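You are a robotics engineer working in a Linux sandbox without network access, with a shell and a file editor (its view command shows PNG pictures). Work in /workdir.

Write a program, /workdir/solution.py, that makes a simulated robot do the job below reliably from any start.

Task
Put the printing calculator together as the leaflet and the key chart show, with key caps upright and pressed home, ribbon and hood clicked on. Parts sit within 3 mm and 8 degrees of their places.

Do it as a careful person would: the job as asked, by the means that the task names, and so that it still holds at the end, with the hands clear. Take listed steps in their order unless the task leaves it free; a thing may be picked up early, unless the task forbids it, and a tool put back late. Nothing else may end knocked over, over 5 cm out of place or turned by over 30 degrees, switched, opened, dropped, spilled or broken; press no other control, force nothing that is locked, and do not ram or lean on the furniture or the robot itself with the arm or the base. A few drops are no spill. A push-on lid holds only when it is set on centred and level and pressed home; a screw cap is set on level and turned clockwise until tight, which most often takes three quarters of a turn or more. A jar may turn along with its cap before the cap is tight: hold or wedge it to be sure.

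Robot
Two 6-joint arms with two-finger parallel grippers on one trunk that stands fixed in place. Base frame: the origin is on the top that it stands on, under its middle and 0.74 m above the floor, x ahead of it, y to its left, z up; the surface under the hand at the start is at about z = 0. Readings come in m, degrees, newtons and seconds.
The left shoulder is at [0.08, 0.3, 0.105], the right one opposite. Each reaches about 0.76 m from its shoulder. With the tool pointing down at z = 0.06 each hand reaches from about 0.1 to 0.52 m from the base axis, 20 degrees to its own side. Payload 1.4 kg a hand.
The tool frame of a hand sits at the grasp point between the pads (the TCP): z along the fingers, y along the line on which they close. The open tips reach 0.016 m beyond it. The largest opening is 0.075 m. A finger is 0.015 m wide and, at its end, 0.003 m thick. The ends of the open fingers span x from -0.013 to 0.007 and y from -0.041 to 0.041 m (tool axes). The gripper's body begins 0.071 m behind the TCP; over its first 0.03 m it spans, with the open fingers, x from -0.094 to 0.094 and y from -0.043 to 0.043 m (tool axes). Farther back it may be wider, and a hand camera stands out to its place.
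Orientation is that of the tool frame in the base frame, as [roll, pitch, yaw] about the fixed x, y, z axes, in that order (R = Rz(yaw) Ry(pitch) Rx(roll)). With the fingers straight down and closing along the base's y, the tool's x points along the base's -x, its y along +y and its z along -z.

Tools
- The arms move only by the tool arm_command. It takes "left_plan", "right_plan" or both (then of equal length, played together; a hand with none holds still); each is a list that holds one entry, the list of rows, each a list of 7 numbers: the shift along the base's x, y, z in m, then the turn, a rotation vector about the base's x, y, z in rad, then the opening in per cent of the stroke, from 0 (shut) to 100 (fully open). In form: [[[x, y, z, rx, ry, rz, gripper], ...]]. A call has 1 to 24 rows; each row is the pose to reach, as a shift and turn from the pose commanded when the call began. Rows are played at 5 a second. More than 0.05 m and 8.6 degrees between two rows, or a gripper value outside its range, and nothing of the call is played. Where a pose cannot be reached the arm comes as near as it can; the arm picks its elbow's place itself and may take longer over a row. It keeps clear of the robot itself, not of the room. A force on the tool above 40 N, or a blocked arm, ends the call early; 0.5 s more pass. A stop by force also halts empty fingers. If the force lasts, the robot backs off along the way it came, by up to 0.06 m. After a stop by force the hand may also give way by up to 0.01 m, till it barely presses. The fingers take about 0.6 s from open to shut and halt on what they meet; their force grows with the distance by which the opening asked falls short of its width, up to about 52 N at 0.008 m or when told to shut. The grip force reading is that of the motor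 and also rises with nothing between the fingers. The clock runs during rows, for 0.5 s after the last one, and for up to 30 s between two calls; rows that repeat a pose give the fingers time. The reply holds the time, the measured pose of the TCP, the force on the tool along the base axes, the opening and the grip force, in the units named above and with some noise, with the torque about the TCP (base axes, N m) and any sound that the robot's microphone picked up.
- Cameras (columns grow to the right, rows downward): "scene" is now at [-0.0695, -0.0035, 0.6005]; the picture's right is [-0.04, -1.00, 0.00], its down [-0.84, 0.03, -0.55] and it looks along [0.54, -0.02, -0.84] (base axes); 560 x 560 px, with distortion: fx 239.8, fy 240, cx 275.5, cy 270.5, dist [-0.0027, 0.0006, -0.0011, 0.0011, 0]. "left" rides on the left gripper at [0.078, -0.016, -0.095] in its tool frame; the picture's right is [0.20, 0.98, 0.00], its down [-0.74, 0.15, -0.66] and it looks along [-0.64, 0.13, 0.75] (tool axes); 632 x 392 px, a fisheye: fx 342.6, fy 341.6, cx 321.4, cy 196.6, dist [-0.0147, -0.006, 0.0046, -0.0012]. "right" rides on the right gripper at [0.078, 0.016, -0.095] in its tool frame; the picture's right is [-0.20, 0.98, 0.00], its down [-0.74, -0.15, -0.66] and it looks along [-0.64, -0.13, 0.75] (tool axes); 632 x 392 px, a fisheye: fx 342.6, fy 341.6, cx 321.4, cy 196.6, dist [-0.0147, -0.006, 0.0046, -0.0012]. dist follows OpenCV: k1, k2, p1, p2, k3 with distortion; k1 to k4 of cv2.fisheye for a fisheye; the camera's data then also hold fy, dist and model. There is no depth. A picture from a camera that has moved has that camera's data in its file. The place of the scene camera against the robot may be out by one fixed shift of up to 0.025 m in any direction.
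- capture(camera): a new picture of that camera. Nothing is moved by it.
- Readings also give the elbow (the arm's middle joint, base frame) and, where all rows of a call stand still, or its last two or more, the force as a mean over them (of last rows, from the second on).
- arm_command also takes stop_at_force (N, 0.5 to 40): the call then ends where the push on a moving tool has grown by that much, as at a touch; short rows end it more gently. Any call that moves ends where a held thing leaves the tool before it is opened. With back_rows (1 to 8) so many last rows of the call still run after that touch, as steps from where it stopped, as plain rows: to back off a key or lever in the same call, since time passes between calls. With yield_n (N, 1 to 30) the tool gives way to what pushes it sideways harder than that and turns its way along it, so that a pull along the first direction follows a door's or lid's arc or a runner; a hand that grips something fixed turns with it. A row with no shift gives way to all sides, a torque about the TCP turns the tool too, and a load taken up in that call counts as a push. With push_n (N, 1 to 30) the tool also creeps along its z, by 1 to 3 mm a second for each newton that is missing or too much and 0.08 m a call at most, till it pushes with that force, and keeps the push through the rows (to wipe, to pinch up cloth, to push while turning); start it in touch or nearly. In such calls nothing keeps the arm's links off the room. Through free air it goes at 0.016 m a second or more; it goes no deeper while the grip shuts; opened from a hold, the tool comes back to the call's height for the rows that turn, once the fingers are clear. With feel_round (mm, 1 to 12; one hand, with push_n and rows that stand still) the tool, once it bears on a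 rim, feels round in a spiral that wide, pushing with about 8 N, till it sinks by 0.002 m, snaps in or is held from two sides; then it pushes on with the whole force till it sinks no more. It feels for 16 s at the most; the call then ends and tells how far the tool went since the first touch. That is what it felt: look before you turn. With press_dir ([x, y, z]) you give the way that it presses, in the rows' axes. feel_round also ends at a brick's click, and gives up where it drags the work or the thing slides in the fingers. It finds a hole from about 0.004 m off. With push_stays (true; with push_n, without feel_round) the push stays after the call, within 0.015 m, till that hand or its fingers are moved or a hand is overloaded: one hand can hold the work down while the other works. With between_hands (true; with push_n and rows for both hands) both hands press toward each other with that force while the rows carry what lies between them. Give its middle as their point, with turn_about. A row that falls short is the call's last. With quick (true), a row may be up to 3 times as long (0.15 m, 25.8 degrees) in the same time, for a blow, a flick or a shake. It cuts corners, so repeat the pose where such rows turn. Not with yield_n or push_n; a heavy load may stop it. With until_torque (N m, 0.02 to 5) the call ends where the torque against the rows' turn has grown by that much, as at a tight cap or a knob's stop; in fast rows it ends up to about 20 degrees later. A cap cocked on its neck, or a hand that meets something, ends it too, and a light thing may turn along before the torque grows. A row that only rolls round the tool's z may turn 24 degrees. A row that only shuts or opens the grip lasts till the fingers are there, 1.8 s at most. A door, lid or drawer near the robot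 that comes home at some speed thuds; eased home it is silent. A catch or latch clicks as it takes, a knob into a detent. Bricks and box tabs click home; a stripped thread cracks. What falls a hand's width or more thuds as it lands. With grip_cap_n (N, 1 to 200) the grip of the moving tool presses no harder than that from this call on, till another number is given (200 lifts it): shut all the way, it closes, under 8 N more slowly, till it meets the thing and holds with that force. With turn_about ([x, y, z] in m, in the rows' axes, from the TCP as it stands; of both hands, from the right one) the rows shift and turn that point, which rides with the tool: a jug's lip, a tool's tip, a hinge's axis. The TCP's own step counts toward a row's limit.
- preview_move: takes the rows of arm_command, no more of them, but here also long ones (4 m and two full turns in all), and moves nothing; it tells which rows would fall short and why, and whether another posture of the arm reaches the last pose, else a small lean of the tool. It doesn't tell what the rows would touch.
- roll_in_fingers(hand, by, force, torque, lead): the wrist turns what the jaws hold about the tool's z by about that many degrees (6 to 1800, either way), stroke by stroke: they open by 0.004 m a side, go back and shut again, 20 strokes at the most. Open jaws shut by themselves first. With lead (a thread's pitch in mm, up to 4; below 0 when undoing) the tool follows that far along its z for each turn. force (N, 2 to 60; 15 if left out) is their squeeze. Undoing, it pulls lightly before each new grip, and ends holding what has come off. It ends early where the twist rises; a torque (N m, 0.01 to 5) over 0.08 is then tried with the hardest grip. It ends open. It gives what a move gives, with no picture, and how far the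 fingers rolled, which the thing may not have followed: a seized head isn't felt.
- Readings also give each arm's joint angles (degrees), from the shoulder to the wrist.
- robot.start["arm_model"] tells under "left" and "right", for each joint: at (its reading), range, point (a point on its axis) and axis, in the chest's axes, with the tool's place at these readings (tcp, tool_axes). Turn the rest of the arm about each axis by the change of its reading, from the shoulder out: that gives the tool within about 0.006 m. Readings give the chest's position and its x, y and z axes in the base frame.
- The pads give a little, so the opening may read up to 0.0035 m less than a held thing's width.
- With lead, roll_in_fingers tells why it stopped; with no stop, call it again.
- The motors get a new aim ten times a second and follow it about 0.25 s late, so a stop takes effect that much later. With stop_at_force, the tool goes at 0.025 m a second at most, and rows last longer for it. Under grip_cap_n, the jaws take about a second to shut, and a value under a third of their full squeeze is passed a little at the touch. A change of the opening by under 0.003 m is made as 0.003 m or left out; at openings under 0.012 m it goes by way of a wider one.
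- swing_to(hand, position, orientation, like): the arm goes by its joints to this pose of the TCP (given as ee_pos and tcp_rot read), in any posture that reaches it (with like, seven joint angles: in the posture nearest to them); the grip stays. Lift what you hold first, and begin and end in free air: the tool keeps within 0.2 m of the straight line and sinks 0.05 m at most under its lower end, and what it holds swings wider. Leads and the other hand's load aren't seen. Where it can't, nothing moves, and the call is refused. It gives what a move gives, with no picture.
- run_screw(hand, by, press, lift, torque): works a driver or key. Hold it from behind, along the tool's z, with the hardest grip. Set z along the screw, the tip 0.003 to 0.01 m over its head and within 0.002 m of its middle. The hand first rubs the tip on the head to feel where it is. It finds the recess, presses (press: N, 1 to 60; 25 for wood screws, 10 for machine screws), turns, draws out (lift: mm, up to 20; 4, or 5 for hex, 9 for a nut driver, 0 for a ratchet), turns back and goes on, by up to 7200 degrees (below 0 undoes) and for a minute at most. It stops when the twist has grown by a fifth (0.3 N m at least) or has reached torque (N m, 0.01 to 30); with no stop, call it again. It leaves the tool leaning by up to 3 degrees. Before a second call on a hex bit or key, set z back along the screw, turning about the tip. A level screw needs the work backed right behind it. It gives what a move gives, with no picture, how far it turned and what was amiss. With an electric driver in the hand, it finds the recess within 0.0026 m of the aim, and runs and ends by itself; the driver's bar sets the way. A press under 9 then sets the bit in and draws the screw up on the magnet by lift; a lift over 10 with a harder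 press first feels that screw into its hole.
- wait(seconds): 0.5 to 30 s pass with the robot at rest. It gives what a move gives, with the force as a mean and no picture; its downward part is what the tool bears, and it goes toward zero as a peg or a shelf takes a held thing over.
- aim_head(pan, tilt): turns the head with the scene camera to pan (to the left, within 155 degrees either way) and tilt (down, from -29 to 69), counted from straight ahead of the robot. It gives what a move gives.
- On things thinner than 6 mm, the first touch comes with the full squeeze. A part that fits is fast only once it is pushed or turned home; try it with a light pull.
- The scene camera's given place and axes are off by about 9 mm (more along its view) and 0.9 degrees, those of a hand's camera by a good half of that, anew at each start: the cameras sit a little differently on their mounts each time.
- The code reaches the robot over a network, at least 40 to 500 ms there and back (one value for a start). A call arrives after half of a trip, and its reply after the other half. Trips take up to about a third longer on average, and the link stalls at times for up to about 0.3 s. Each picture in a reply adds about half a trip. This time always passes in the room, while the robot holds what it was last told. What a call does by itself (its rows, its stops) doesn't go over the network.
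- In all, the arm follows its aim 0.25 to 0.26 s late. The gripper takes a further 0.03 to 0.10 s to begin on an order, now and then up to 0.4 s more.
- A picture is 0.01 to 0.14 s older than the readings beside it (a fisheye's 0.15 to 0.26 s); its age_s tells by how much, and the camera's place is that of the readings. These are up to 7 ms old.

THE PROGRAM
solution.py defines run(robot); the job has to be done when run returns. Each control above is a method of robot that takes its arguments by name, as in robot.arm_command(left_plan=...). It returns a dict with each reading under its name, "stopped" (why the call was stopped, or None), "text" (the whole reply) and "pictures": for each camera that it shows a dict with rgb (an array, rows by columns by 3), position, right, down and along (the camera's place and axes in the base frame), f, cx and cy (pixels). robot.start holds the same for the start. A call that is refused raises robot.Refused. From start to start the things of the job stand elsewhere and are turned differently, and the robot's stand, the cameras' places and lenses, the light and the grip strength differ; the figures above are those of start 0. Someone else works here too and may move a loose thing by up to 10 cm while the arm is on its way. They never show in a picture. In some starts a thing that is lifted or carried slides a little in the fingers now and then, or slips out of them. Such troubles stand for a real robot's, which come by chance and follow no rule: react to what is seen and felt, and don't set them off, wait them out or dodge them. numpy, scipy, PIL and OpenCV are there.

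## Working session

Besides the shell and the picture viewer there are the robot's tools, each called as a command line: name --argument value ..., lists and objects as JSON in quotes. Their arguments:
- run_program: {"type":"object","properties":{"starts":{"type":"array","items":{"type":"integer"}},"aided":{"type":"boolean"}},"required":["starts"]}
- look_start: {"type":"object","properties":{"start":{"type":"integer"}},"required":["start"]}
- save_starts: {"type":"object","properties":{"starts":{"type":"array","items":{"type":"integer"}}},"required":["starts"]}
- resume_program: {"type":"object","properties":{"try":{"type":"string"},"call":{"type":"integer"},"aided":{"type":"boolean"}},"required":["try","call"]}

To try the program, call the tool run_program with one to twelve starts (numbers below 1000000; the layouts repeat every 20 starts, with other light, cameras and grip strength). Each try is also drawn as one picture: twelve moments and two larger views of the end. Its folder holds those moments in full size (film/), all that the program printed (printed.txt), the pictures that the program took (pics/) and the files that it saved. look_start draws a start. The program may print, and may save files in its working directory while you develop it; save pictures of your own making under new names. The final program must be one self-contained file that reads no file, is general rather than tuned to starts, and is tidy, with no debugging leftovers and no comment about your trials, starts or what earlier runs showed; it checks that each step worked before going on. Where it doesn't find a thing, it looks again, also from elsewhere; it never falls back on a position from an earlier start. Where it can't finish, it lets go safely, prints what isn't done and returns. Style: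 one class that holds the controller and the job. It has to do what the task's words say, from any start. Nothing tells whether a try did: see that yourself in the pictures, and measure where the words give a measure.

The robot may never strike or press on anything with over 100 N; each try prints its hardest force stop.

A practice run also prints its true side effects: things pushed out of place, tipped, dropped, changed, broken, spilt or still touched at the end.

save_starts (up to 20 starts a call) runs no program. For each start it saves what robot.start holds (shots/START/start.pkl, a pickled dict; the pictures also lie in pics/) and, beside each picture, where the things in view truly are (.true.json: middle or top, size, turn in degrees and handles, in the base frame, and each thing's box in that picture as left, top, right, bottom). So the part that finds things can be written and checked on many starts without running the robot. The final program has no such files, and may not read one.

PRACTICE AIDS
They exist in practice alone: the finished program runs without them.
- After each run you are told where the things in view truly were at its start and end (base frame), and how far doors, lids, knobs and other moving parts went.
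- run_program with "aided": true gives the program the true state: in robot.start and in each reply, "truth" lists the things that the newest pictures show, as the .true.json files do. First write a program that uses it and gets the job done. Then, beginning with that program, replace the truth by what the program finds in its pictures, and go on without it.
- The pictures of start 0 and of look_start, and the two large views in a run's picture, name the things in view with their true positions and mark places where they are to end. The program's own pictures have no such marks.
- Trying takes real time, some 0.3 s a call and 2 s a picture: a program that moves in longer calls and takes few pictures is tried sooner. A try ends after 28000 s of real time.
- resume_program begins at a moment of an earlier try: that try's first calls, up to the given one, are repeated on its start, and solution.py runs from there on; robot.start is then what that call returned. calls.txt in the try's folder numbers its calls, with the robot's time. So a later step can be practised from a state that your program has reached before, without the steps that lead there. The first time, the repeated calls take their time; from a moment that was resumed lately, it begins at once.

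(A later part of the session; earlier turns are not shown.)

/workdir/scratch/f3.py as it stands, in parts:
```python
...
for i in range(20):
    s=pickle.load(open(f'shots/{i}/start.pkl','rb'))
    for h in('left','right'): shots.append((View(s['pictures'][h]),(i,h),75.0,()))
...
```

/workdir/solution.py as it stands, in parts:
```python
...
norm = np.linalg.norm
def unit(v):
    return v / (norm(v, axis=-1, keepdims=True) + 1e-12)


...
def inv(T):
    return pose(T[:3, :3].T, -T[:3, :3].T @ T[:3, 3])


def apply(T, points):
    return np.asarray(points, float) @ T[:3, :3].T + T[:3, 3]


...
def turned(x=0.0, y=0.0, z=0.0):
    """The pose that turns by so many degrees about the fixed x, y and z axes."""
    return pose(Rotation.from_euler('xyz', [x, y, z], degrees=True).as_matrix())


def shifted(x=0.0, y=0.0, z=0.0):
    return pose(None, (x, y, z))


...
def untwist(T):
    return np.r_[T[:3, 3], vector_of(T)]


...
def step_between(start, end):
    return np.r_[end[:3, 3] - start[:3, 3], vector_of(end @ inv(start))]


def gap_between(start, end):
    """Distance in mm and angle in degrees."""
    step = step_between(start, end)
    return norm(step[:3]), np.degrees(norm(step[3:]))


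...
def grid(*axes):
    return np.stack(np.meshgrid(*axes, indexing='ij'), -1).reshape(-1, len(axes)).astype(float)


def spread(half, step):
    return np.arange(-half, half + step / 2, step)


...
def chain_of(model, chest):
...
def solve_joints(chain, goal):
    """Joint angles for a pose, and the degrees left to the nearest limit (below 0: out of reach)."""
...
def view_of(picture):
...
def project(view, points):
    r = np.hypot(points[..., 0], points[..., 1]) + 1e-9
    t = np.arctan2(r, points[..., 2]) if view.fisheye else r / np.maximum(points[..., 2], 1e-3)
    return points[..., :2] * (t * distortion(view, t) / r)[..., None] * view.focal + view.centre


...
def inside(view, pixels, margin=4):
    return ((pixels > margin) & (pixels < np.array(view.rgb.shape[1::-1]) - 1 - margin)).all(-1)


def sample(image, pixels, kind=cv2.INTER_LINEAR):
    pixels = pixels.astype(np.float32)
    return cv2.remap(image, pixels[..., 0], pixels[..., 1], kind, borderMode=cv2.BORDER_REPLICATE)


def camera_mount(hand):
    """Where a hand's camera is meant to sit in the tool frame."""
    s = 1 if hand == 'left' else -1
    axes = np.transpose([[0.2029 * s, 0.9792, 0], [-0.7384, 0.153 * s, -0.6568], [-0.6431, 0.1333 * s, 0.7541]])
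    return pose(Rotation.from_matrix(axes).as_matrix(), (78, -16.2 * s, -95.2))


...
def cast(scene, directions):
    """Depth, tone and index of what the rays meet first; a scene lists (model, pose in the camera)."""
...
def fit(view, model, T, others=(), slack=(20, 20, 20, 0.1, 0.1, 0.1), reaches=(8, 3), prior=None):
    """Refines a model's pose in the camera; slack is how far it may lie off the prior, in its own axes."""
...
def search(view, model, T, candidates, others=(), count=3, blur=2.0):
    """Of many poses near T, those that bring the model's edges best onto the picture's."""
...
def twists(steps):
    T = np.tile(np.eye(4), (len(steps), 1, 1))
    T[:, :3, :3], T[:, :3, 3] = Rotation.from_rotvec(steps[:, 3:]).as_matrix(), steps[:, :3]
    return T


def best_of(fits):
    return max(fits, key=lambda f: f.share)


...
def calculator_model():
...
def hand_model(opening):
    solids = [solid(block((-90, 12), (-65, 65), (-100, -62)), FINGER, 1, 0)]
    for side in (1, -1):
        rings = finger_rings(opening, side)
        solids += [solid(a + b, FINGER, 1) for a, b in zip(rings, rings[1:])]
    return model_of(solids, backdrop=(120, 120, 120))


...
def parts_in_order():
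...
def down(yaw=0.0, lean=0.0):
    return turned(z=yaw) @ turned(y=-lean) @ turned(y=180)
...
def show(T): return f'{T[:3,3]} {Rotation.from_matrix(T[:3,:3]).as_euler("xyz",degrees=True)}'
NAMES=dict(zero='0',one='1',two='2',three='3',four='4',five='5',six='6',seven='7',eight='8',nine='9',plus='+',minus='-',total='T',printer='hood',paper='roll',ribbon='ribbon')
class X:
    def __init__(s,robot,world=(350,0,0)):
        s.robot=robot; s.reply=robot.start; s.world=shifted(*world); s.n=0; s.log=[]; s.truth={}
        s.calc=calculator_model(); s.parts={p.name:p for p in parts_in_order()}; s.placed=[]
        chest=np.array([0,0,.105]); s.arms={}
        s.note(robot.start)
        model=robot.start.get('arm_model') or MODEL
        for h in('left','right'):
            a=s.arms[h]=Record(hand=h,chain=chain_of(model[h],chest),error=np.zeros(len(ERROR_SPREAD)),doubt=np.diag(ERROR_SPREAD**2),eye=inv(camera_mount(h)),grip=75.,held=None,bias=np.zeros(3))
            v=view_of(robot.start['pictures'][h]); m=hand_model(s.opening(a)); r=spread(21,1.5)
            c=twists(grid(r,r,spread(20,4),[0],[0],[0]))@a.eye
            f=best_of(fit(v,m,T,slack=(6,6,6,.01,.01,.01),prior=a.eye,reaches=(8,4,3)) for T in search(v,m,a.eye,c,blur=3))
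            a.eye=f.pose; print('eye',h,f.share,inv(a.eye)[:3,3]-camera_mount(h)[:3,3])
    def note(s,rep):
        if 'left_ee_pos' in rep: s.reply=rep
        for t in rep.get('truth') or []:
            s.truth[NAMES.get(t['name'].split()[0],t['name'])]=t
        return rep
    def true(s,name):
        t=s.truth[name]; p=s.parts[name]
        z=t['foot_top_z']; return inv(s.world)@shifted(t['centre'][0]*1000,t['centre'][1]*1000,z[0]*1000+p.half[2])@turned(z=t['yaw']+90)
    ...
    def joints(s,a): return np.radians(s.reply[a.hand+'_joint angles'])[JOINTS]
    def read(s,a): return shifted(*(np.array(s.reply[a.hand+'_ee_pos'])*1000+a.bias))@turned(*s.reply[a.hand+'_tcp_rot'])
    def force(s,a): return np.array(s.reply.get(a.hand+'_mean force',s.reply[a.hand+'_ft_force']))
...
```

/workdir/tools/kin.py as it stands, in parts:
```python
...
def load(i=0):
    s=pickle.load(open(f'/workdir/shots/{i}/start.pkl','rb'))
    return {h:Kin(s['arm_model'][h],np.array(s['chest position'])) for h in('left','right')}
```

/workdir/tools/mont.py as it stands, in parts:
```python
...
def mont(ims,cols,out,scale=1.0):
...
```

View /workdir/scratch/z.png

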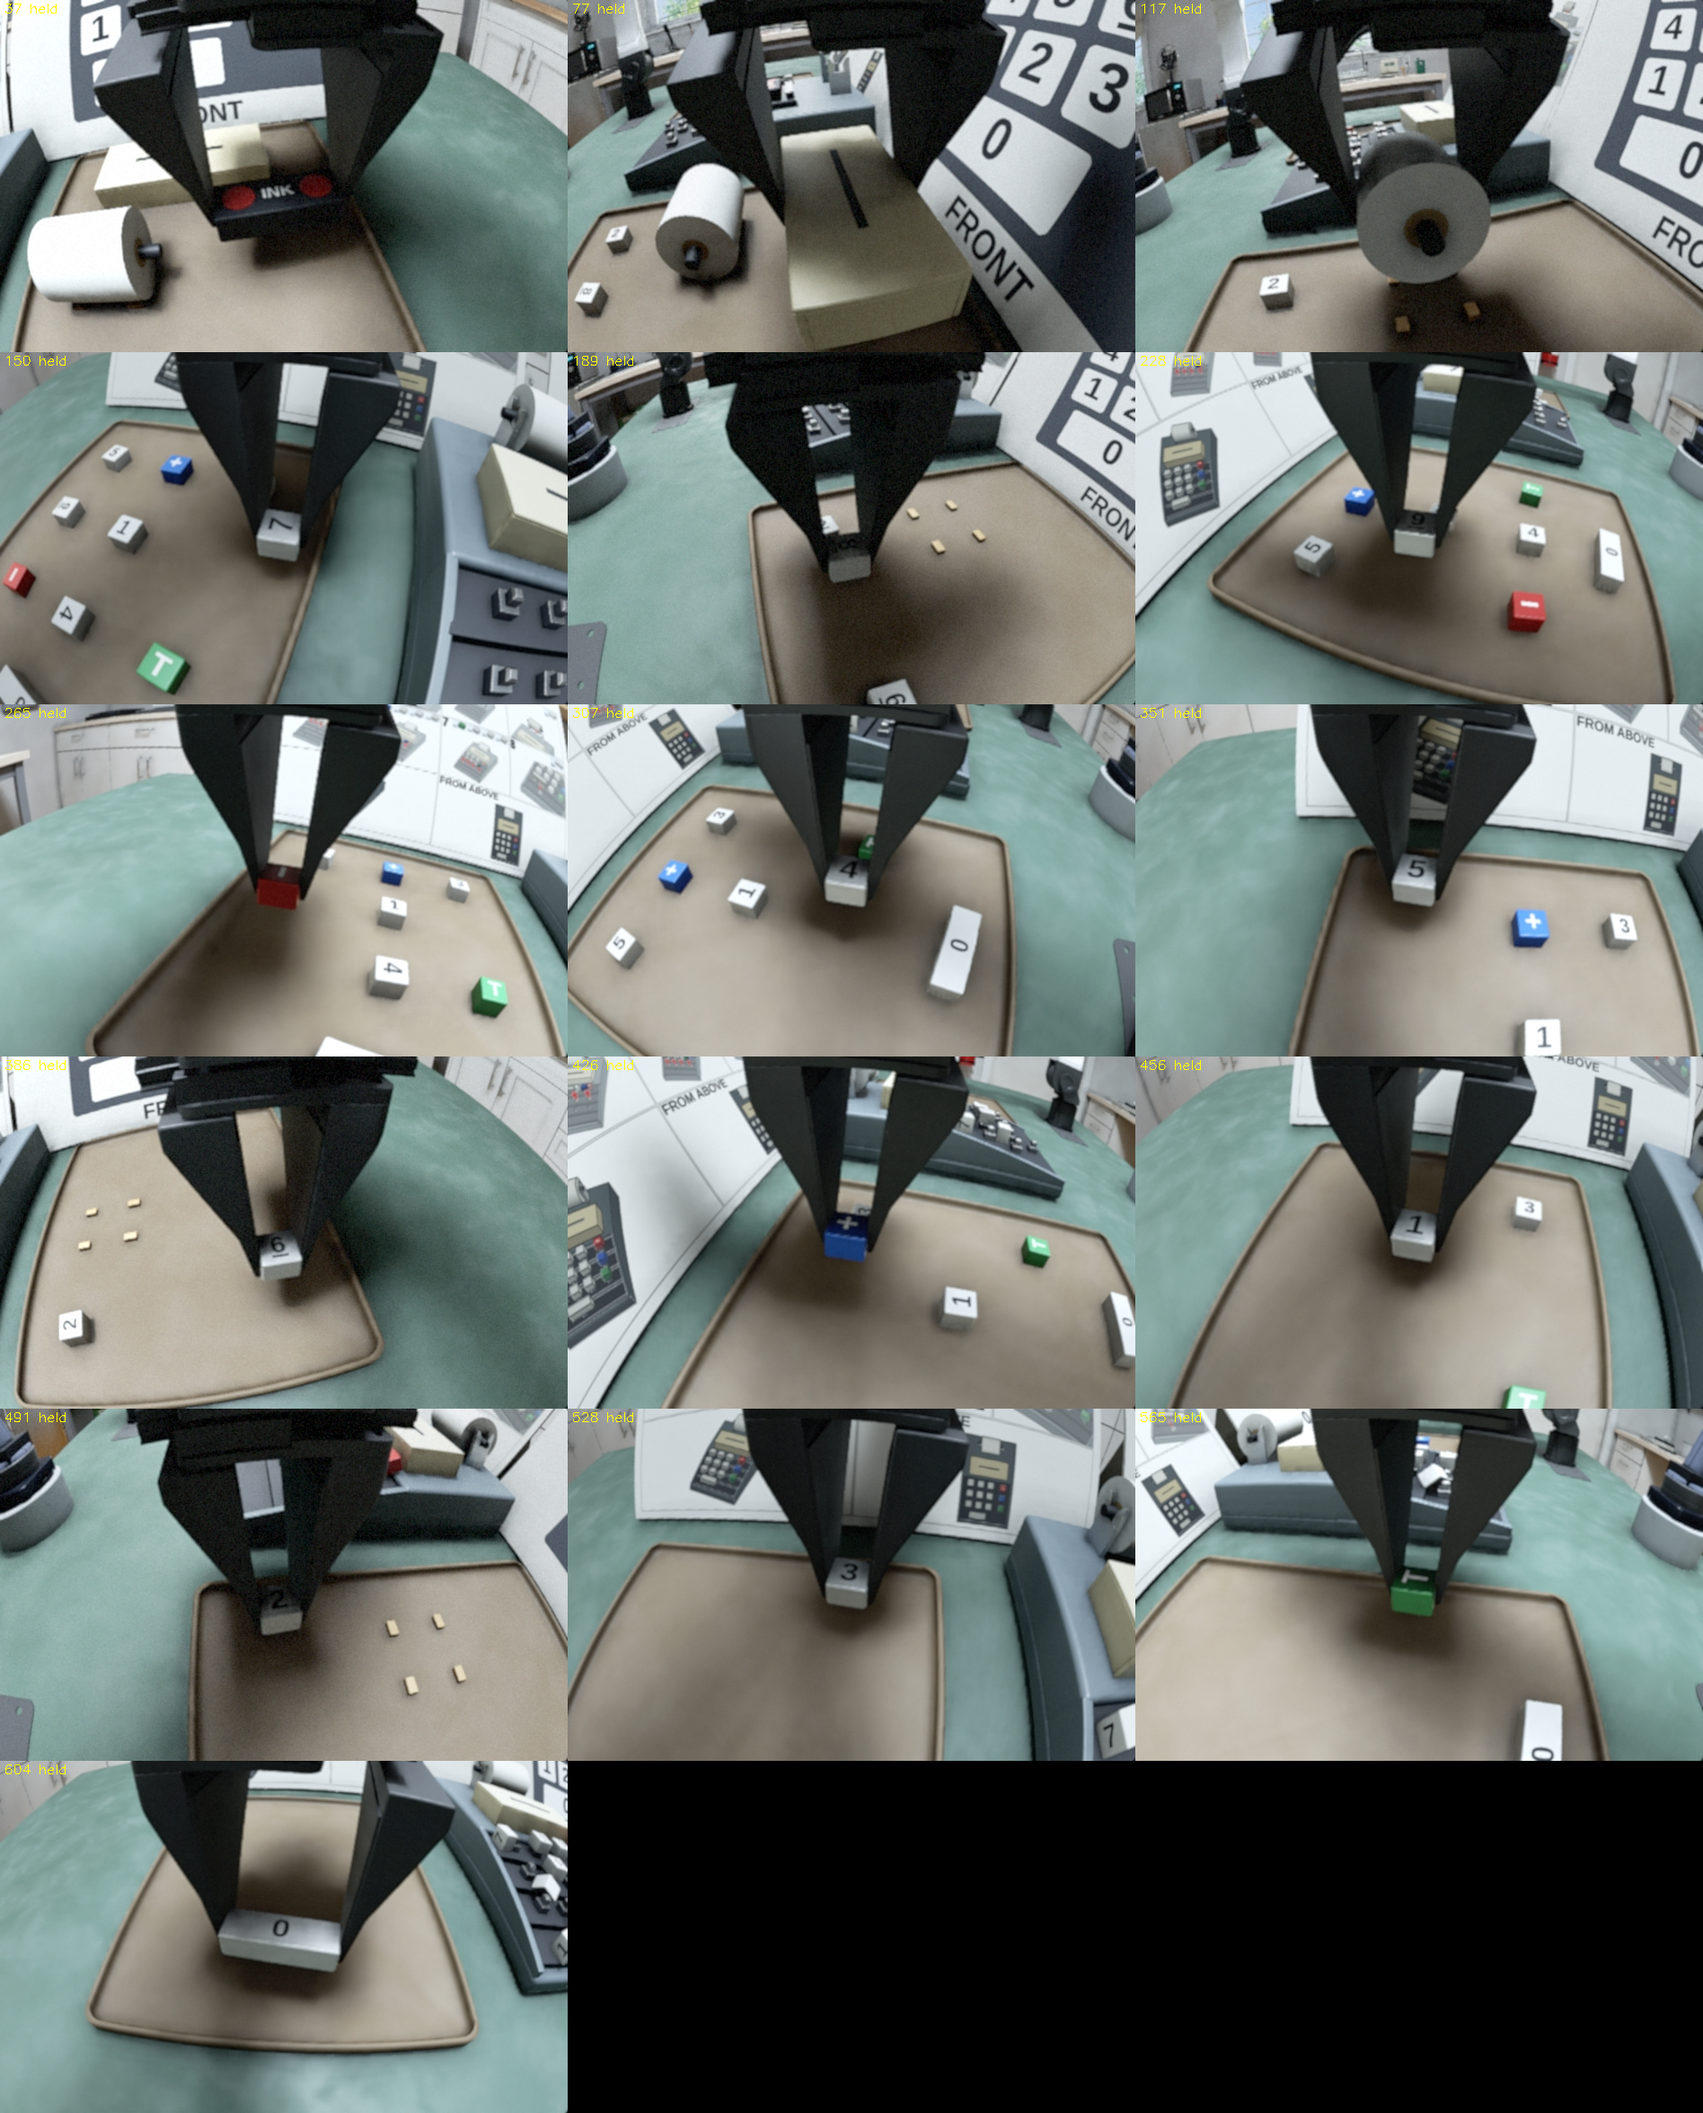

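```bash
cd /workdir && cat > scratch/g1.py <<'E'
import sys,pickle; sys.path.insert(0,'/workdir'); sys.path.insert(0,'/workdir/tools')
from solution import *; from mont import mont
L=pickle.load(open('runs/009_start0/log.pkl','rb'))
caps={e[0]:e for e in L if e[1]=='cap'}; looks={e[0]:e[3] for e in L if e[1]=='look'}
parts={p.name:p for p in parts_in_order()}
out={}
for n,k in looks.items():
    if caps[n][3]!='see': continue
    v=view_of(caps[n][4]); hand=(hand_model(k['opening']),k['eye']); raw=caps[n][4]['rgb'].astype('f4')
    for t in caps[n][5]:
        name=NAMES.get(t['name'].split()[0])
        if name not in parts or name in('roll',) or t['foot_top_z'][0]>.01: continue
        p=parts[name]; T=k['T']@shifted(t['centre'][0]*1000-350,t['centre'][1]*1000,4+p.half[2])@turned(z=t['yaw']+90)
        if norm(T[:3,3])>215 or not inside(v,project(v,T[:3,3]),30): continue
        r=spread(8,1.5); c=T@twists(grid(r,r,[0],[0],[0],[0]))
        f=best_of(fit(v,p.model,u,[hand],slack=(10,10,.01,1e-3,1e-3,.2),prior=T,reaches=(6,3)) for u in search(v,p.model,T,c,[hand]))
        if f.share<.6 or f.count<35: continue
        hx,hy=(10,10) if name not in('ribbon','hood') else (13,30)
        X,Y=np.meshgrid(-spread(hx,.125),-spread(hy,.125),indexing='ij'); P=apply(f.pose,np.dstack([X,Y,X*0+p.half[2]]))
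        if (cast([hand],unit(P[::16,::16].reshape(-1,3)))[2]>=0).any(): continue
        out.setdefault(name,[]).append(sample(raw,project(v,P),cv2.INTER_CUBIC))
pickle.dump(out,open('scratch/glyphs.pkl','wb'))
ims=[]
for k in '0123456789+-T':
    print(k,len(out.get(k,[])))
    m=np.mean([i/i.mean() for i in out[k]],0); m=(m/m.max()*255).clip(0,255).astype('u1')[:,:,::-1]; m=cv2.resize(m,None,fx=2,fy=2,interpolation=cv2.INTER_CUBIC)
    for j in range(0,322,32): cv2.line(m,(j,0),(j,4),(0,0,255)); cv2.line(m,(0,j),(4,j),(0,0,255))
    ims.append(m)
m=np.mean([i/i.mean() for i in out['ribbon']],0); ims.append(cv2.resize((m/m.max()*255).clip(0,255).astype('u1')[:,:,::-1],(322,140)))
mont(ims,5,'scratch/z.png')
E
python scratch/g1.py; fc-list | head; python -c "import PIL,cv2,scipy,numpy; print(PIL.__version__,cv2.__version__,scipy.__version__,numpy.__version__)"
```

```text
0 3
1 12
2 8
3 7
4 8
5 6
6 2
7 2
8 2
9 2
+ 5
- 4
T 7
12.3.0 4.12.0 1.16.1 2.3.5bash: fc-list: command not found
```

View /workdir/scratch/z.png

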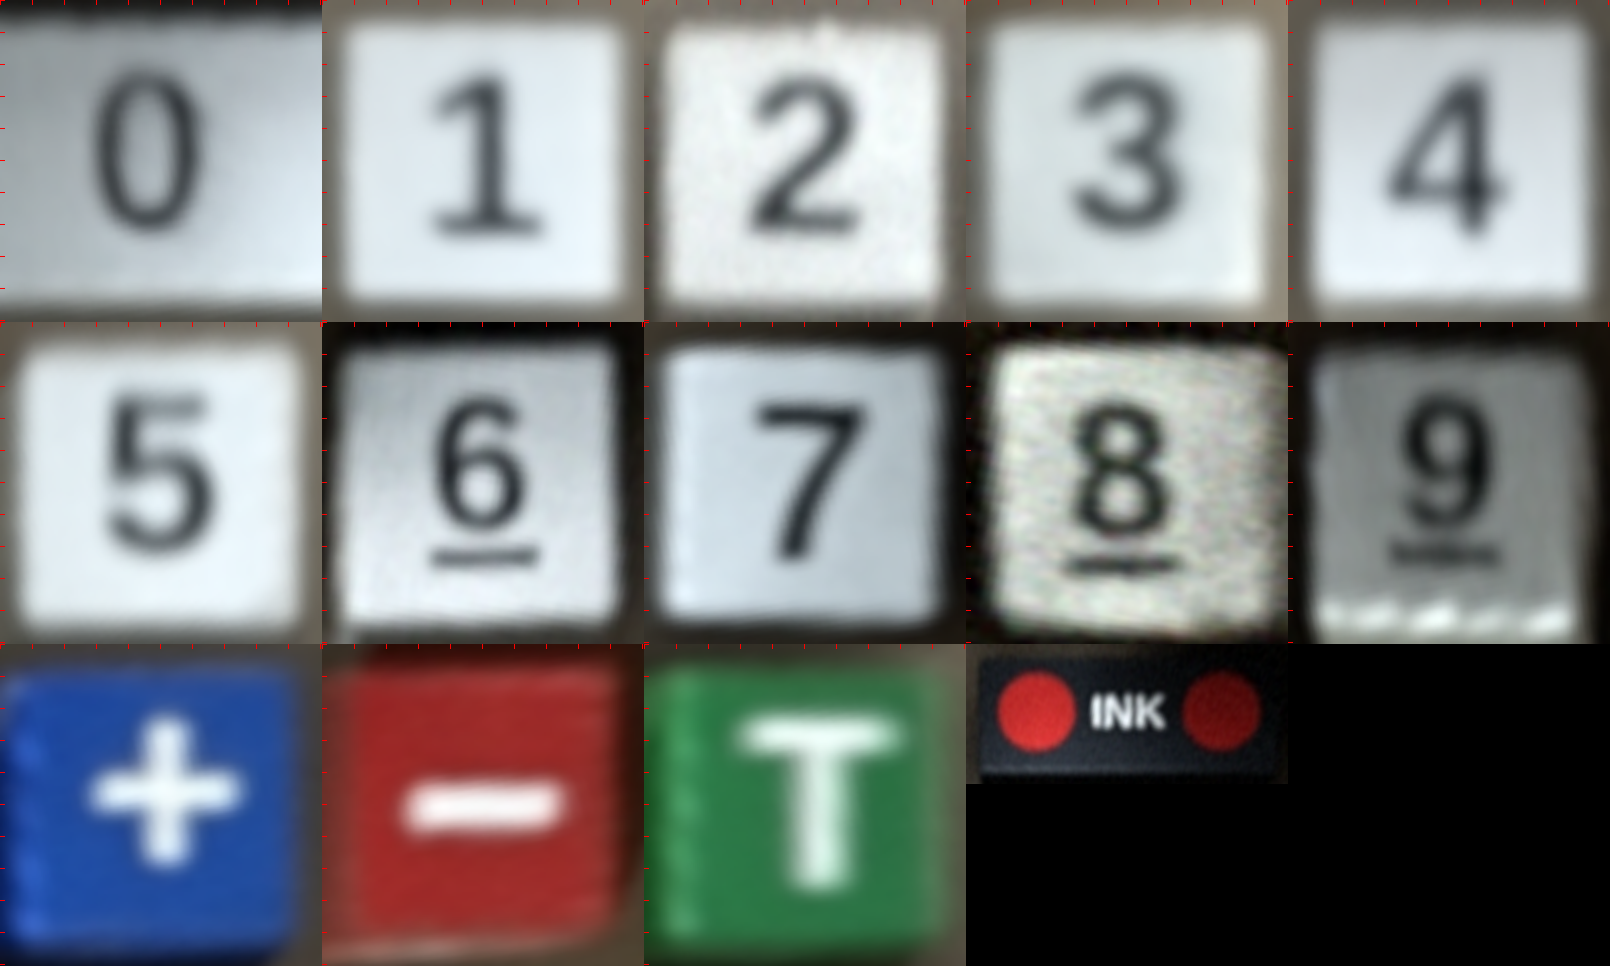

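```bash
cd /workdir && cat > scratch/k5.py <<'E'
import sys,pickle,json; sys.path.insert(0,'/workdir'); sys.path.insert(0,'/workdir/tools')
from solution import *
L=pickle.load(open('runs/009_start0/log.pkl','rb'))
for h in('left','right'):
    D=[];B=[]
    for e in L:
        if e[1]=='cap' and e[2]==h:
            v=view_of(e[4]); r=shifted(*np.array(e[6][h+'_ee_pos'])*1000)@turned(*e[6][h+'_tcp_rot'])
            D.append(untwist(inv(r)@v.read@inv(camera_mount(h)))); B.append(step_between(r,v.read@inv(camera_mount(h))))
    k=np.repeat([1,57.3],3); print(h,'tool frame',np.mean(D,0)*k,np.std(D,0)*k,'\n   base',np.mean(B,0)*k,np.std(B,0)*k)
s=pickle.load(open('shots/0/start.pkl','rb')); print(s.keys()); print(s['arm_model']['left'])
for i in range(20):
    s=pickle.load(open(f'shots/{i}/start.pkl','rb')); t={x['name'].split()[0]:x for x in json.load(open(f'shots/{i}/pics/000_scene.true.json'))['things']}
    h='left'; v=view_of(s['pictures'][h]); r=shifted(*np.array(s[h+'_ee_pos'])*1000)@turned(*s[h+'_tcp_rot'])
    print(i,step_between(r,v.read@inv(camera_mount(h)))*k,s['left_ee_pos'],s['right_ee_pos'],s['head pan, tilt'],[(n,t[n]['centre'][:2],t[n]['yaw']) for n in('minus','eight','ribbon') if n in t])
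print([e[5]['text'] for e in L if e[1]=='cmd'][20][:1500])
E
python scratch/k5.py; grep -c ROOM runs/009_start0/printed.txt; grep ROOM runs/009_start0/printed.txt | head -20; grep '#' runs/009_start0/printed.txt | grep -v heard | cut -c1-400
```

```text
left tool frame [-1.28 -0.34 -0.11  0.   -0.04 -0.03] [0.23 1.16 0.2  0.05 0.04 0.03] 
   base [ 1.17 -1.3   0.22 -0.03 -0.04  0.04] [0.17 0.2  0.15 0.03 0.04 0.03]
right tool frame [-0.18  0.19  0.19  0.03  0.01 -0.05] [0.23 0.15 0.18 0.03 0.05 0.03] 
   base [-0.1   0.32 -0.11 -0.04 -0.04  0.04] [0.18 0.19 0.14 0.03 0.03 0.03]
dict_keys(['stopped', 'text', 'clock', 'left_ee_pos', 'left_tcp_rot', 'left_ft_force', 'left_torque', 'left_opening', 'left_grasp_force', 'left_joint angles', 'left_elbow', 'right_ee_pos', 'right_tcp_rot', 'right_ft_force', 'right_torque', 'right_opening', 'right_grasp_force', 'right_joint angles', 'right_elbow', 'chest position', 'chest axes', 'head pan, tilt', 'pictures', 'arm_model'])
{'at': [0.33, 25.68, 0.0, 76.94, 78.69, 89.73, 0.47], 'range': [[-148.0, 173.0], [-88.0, 118.0], [0.0, 0.0], [2.0, 175.0], [-88.0, 88.0], [2.0, 178.0], [-118.0, 118.0]], 'point': [[0.06, 0.3, -0.0409], [0.08, 0.2999, 0.0], [0.08, 0.2999, 0.0], [0.1944, 0.2992, 0.238], [0.4466, 0.2978, 0.243], [0.4844, 0.2976, 0.1681], [0.4441, 0.2976, 0.1337]], 'axis': [[0.0, 0.0, -1.0], [0.0057, 1.0, 0.0], [0.0, 0.0, 0.0], [0.0057, 1.0, 0.0], [0.0057, 1.0, 0.0], [0.9997, -0.0057, -0.023], [0.023, 0.0046, 0.9997]], 'slides': [False, False, False, False, False, False, False], 'tcp': [0.3971, 0.2969, 0.0037], 'tool_axes': [[-0.9997, -0.0024, 0.023], [-0.0025, 1.0, -0.0046], [-0.023, -0.0046, -0.9997]]}
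0 [ 1.22 -1.35  0.22  0.01 -0.03  0.08] [0.3972, 0.2969, 0.1088] [0.3991, -0.2969, 0.117] [-2.2, 57.0] [('minus', [0.284, 0.304], 8.0), ('eight', [0.255, -0.23], -93.0), ('ribbon', [0.34, -0.285], -90.0)]
1 [ 0.94 -1.4   0.09 -0.02  0.06 -0.05] [0.3973, 0.297, 0.1103] [0.397, -0.2966, 0.1188] [-0.9, 44.5] [('minus', [0.3, 0.24], 8.0), ('eight', [0.255, -0.28], -93.0), ('ribbon', [0.34, -0.335], -90.0)]
2 [ 1.67  0.68  0.1  -0.11  0.08  0.02] [0.3962, 0.2968, 0.1102] [0.3973, -0.2966, 0.1187] [-0.7, 59.3] [('minus', [0.237, 0.287], 6.0), ('eight', [0.205, -0.23], -93.0), ('ribbon', [0.29, -0.285], -90.0)]
3 [-1.05  1.73  0.22  0.06  0.08  0.03] [0.3976, 0.2963, 0.1089] [0.3981, -0.2966, 0.1169] [12.5, 56.6] [('minus', [0.281, 0.393], 8.0), ('eight', [0.255, -0.13], -93.0), ('ribbon', [0.34, -0.185], -90.0)]
4 [ 1.13  0.41  0.21 -0.09 -0.02 -0.04] [0.3969, 0.2967, 0.1099] [0.3963, -0.2971, 0.1183] [2.0, 44.5] [('minus', [0.29, 0.298], 11.0), ('eight', [0.255, -0.23], -93.0), ('ribbon', [0.34, -0.285], -90.0)]
5 [ 1.09  0.62 -2.53 -0.05 -0.09 -0.07] [0.3983, 0.2964, 0.1081] [0.397, -0.297, 0.1187] [7.4, 62.6] [('minus', [0.297, 0.302], 7.0), ('eight', [0.255, -0.23], -93.0), ('ribbon', [0.34, -0.285], -90.0)]
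6 [-1.34  0.32  0.05 -0.03  0.09 -0.02] [0.3964, 0.2964, 0.1102] [0.3976, -0.2964, 0.1183] [4.1, 56.6] [('minus', [0.288, 0.374], 8.0), ('eight', [0.255, -0.18], -93.0), ('ribbon', [0.34, -0.235], -90.0)]
7 [-1.46 -0.29  0.38 -0.05 -0.04  0.09] [0.3986, 0.297, 0.1101] [0.3973, -0.2968, 0.118] [0.0, 59.4] [('minus', [0.24, 0.312], 4.0), ('eight', [0.205, -0.23], -93.0), ('ribbon', [0.29, -0.285], -90.0)]
8 [-0.91  1.27  0.06  0.08  0.02  0.03] [0.3988, 0.297, 0.108] [0.3979, -0.297, 0.1174] [3.5, 57.4] [('minus', [0.3, 0.34], 8.0), ('eight', [0.255, -0.18], -93.0), ('ribbon', [0.34, -0.235], -90.0)]
9 [ 0.98  0.97  0.22  0.04 -0.01 -0.02] [0.3933, 0.2963, 0.1098] [0.3976, -0.2968, 0.1167] [11.7, 56.1] [('minus', [0.285, 0.407], 8.0), ('eight', [0.255, -0.13], -93.0), ('ribbon', [0.34, -0.185], -90.0)]
10 [ 0.36 -1.08 -0.02  0.06  0.03 -0.06] [0.3976, 0.297, 0.1128] [0.3953, -0.2968, 0.1217] [-4.3, 45.6] [('minus', [0.295, 0.277], 7.0), ('eight', [0.255, -0.28], -93.0), ('ribbon', [0.34, -0.335], -90.0)]
11 [ 0.97 -0.84  0.01 -0.02  0.03 -0.01] [0.3983, 0.2968, 0.1184] [0.3942, -0.2968, 0.1218] [-5.9, 49.6] [('minus', [0.292, 0.291], 9.0), ('eight', [0.255, -0.23], -93.0), ('ribbon', [0.34, -0.285], -90.0)]
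12 [ 0.32  1.83 -0.01  0.02 -0.01  0.1 ] [0.3956, 0.2968, 0.1138] [0.3971, -0.2966, 0.1185] [-6.5, 49.4] [('minus', [0.294, 0.3], 5.0), ('eight', [0.255, -0.23], -93.0), ('ribbon', [0.34, -0.285], -90.0)]
13 [-0.82  1.23 -0.03 -0.04  0.04  0.  ] [0.397, 0.296, 0.1099] [0.3978, -0.2965, 0.1181] [15.4, 61.1] [('minus', [0.291, 0.4], 10.0), ('eight', [0.255, -0.13], -93.0), ('ribbon', [0.34, -0.185], -90.0)]
14 [ 1.    1.05  0.09 -0.01 -0.04  0.05] [0.3975, 0.2962, 0.1103] [0.397, -0.2971, 0.1184] [-13.8, 53.1] [('minus', [0.299, 0.216], 8.0), ('eight', [0.255, -0.33], -93.0), ('ribbon', [0.34, -0.385], -90.0)]
15 [-1.11  0.4  -0.13 -0.02  0.07 -0.07] [0.3972, 0.2968, 0.1105] [0.3965, -0.2964, 0.1186] [15.6, 62.8] [('minus', [0.291, 0.386], 7.0), ('eight', [0.255, -0.13], -93.0), ('ribbon', [0.34, -0.185], -90.0)]
16 [-1.26 -0.28  0.12 -0.   -0.06 -0.08] [0.3962, 0.2969, 0.1122] [0.3948, -0.297, 0.1204] [2.3, 50.3] [('minus', [0.292, 0.317], 3.0), ('eight', [0.255, -0.23], -93.0), ('ribbon', [0.34, -0.285], -90.0)]
17 [ 0.4  -1.49  0.12  0.08 -0.   -0.02] [0.3975, 0.2968, 0.11] [0.3977, -0.297, 0.1176] [0.0, 55.4] [('minus', [0.3, 0.29], 8.0), ('eight', [0.255, -0.23], -93.0), ('ribbon', [0.34, -0.285], -90.0)]
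18 [ 0.94  1.48 -0.12  0.    0.09  0.08] [0.3974, 0.2965, 0.1104] [0.3971, -0.2967, 0.119] [13.6, 55.7] [('minus', [0.29, 0.406], 10.0), ('eight', [0.255, -0.13], -93.0), ('ribbon', [0.34, -0.185], -90.0)]
19 [ 1.29 -1.1   0.11  0.01  0.02 -0.04] [0.3927, 0.2968, 0.1099] [0.397, -0.2966, 0.1179] [1.7, 55.0] [('minus', [0.293, 0.308], 10.0), ('eight', [0.255, -0.23], -93.0), ('ribbon', [0.34, -0.285], -90.0)]
clock: 40.1
left_ee_pos: [0.2723, 0.3275, 0.1607]
left_tcp_rot: [-178.4, 0.3, -179.0]
left_ft_force: [0.0, -0.5, -0.5]
left_torque: [-0.01, -0.01, 0.03]
left_opening: 0.075
left_grasp_force: 0.1
left_joint angles: [-7.3, -2.8, 0.0, 99.2, 83.5, 88.4, -6.3]
left_elbow: [0.067, 0.3011, 0.369]
right_ee_pos: [0.3404, -0.2824, 0.0368]
right_tcp_rot: [178.8, 12.3, -179.6]
right_ft_force: [0.2, 1.2, 1.0]
right_torque: [0.02, 0.02, 0.0]
right_opening: 0.075
right_grasp_force: 0.1
right_joint angles: [2.8, 3.5, 0.0, 120.6, 43.6, 89.3, 2.4]
right_elbow: [0.096, -0.2981, 0.3691]
right joints allow a turn about the tool's z of: [120.0, -120.0]
chest position: [0.0001, 0.0001, 0.105]
chest axes: [[1.0, 0.0, 0.0], [0.0, 1.0, 0.0], [0.0, 0.0, 1.0]]
head pan, tilt: [-2.2, 57.0]
0
   # 364 stopped in row 6 (left hand): it sank and bears again, or is held from two sides; the commanded pose is now the measured one ['the left tool went since the first touch: [0.0005, -0.0025, -0.0044]', 'stopped in row 6 (left hand): it sank and bears again, or is held from two sides; the commanded pose is now the measured one']
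   # 401 None ['the right tool went since the first touch: [0.0001, -0.001, 0.0001]']
   # 472 stopped in row 7 (left hand): the force on the tool changed by as much as was asked; the commanded pose now lies on the row's line, as far along as the tool got ["stopped in row 7 (left hand): the force on the tool changed by as much as was asked; the commanded pose now lies on the row's line, as far along as the tool got"]
   # 506 None ['the right tool went since the first touch: [0.0, -0.0015, -0.0004]']
```

```bash
cd /workdir && cat > scratch/k6.py <<'E'
import sys,pickle,json,time; sys.path.insert(0,'/workdir'); sys.path.insert(0,'/workdir/tools')
from solution import *
s=pickle.load(open('shots/0/start.pkl','rb')); ch=chain_of(s['arm_model']['left'],np.array([0,0,.105]))
for z in(60,125,160,200):
  for lean in(-30,-15,0,15):
    print('z',z,'lean',lean,[int(solve_joints(ch,shifted(x,300,z)@down(0,lean))[1]) for x in range(120,600,40)])
print(list(range(120,600,40)))
calc=calculator_model()
for i in range(20):
    s=pickle.load(open(f'shots/{i}/start.pkl','rb')); t={x['name'].split()[0]:x for x in json.load(open(f'shots/{i}/pics/000_scene.true.json'))['things']}
    true=np.array(t['ribbon']['centre'][:2])*1000+[10,285] if 'ribbon' in t else None
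    v=view_of(s['pictures']['scene']); t0=time.time(); T0=inv(v.read)@shifted(350)
    fits=[]
    for yaw in spread(24,6):
        c=T0@twists(grid(spread(150,6),spread(240,6),[0],[0],[0],[np.radians(yaw)]))
        fits+=[fit(v,calc,T,reaches=(5,3)) for T in search(v,calc,T0@turned(z=yaw),c,count=2,blur=1.5)]
    f=best_of(fits); W=v.read@f.pose
    print(i,true,show(W),round(f.share,2),f.count,sorted([round(g.share,2) for g in fits if gap_between(g.pose,f.pose)[0]>15])[-2:],round(time.time()-t0,1))
E
python scratch/k6.py
```

```text
z 60 lean -30 [10, 10, 9, 6, 3, -1, -8, -19, -90, -90, -90, -90]
z 60 lean -15 [12, 15, 17, 16, 15, 12, 8, 2, -7, -90, -90, -90]
z 60 lean 0 [13, 20, 24, 26, 27, 26, 24, 21, 16, 8, -90, -90]
z 60 lean 15 [13, 22, 30, 36, 39, 41, 41, 40, 37, 33, 27, 17]
z 125 lean -30 [-6, -4, -5, -7, -10, -15, -22, -90, -90, -90, -90, -90]
z 125 lean -15 [-3, 0, 1, 1, 0, -1, -6, -13, -90, -90, -90, -90]
z 125 lean 0 [0, 5, 9, 11, 12, 12, 10, 6, 0, -13, -90, -90]
z 125 lean 15 [2, 10, 16, 21, 24, 26, 26, 25, 23, 19, 11, -90]
z 160 lean -30 [-14, -13, -13, -14, -18, -23, -32, -90, -90, -90, -90, -90]
z 160 lean -15 [-10, -7, -6, -5, -7, -9, -14, -24, -90, -90, -90, -90]
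z 160 lean 0 [-7, -2, 1, 3, 4, 4, 2, -1, -9, -90, -90, -90]
z 160 lean 15 [-2, 3, 9, 13, 16, 18, 18, 17, 14, 9, -5, -90]
z 200 lean -30 [-23, -22, -22, -24, -27, -33, -90, -90, -90, -90, -90, -90]
z 200 lean -15 [-19, -16, -15, -15, -16, -19, -26, -90, -90, -90, -90, -90]
z 200 lean 0 [-14, -10, -7, -5, -4, -5, -8, -13, -90, -90, -90, -90]
z 200 lean 15 [-9, -3, 1, 5, 8, 9, 9, 7, 4, -5, -90, -90]
[120, 160, 200, 240, 280, 320, 360, 400, 440, 480, 520, 560]
0 [350.   0.] [362.84  11.82  -9.14] [-1.09 -5.19 -0.54] 0.81 550 [np.float64(0.44), np.float64(0.44)] 1.8
1 [350. -50.] [364.34 -44.74   6.75] [ 3.91 -3.69 -0.11] 0.82 604 [np.float64(0.49), np.float64(0.52)] 1.9
2 [300.   0.] [307.9   -1.2   -0.53] [-0.59  0.36  0.8 ] 0.82 763 [np.float64(0.4), np.float64(0.41)] 1.8
3 [350. 100.] [348.74  88.66   8.96] [-0.51  0.7  -0.82] 0.81 684 [np.float64(0.55), np.float64(0.71)] 1.8
4 [350.   0.] [352.05   7.66  -0.08] [-0.03 -2.9  -0.71] 0.8 555 [np.float64(0.5), np.float64(0.51)] 1.8
5 [350.   0.] [353.96  12.9   16.22] [ 1.57 -0.22  0.78] 0.81 536 [np.float64(0.79), np.float64(0.79)] 1.8
6 [350.  50.] [376.97  51.62  -9.06] [-0.87 -2.25 -1.58] 0.75 542 [np.float64(0.45), np.float64(0.67)] 1.9
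7 [300.   0.] [300.87   2.72   8.32] [-0.79  0.56  0.19] 0.83 801 [np.float64(0.3), np.float64(0.41)] 1.9
8 [350.  50.] [361.94  53.22  -2.1 ] [ 0.54 -3.86  0.34] 0.76 528 [np.float64(0.53), np.float64(0.75)] 1.8
9 [350. 100.] [353.78 102.73  -5.08] [-1.05 -1.63  0.87] 0.8 566 [np.float64(0.43), np.float64(0.76)] 1.8
10 [350. -50.] [382.55 -42.8    5.17] [ 1.19 -5.53 -0.29] 0.79 535 [np.float64(0.46), np.float64(0.51)] 1.7
11 [350.   0.] [366.82   9.22  18.53] [-1.11 -5.26 -1.22] 0.81 559 [np.float64(0.41), np.float64(0.43)] 1.8
12 [350.   0.] [372.58 -20.23  -4.04] [-0.9  -4.47 -0.55] 0.78 532 [np.float64(0.39), np.float64(0.41)] 1.7
13 [350. 100.] [362.4   96.87 -10.23] [-1.77 -2.58 -0.43] 0.8 539 [np.float64(0.44), np.float64(0.48)] 1.5
14 [ 350. -100.] [ 363.12 -103.1    17.96] [ 1.54 -3.26 -0.04] 0.83 638 [np.float64(0.48), np.float64(0.7)] 1.6
15 [350. 100.] [334.04  86.29  24.13] [-0.75  1.62 -0.42] 0.8 672 [np.float64(0.72), np.float64(0.74)] 1.6
16 [350.   0.] [340.53   7.71  22.1 ] [ 0.65  0.04 -0.35] 0.81 741 [np.float64(0.41), np.float64(0.42)] 1.6
17 [350.   0.] [337.02   3.88  13.41] [-0.21  0.57 -0.44] 0.81 753 [np.float64(0.3), np.float64(0.44)] 1.6
18 [350. 100.] [353.14  97.25   1.18] [-1.74 -2.18 -0.01] 0.79 544 [np.float64(0.37), np.float64(0.43)] 1.5
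19 [350.   0.] [348.87  15.02   3.06] [ 0.69 -1.92 -1.11] 0.79 613 [np.float64(0.32), np.float64(0.48)] 1.7
```

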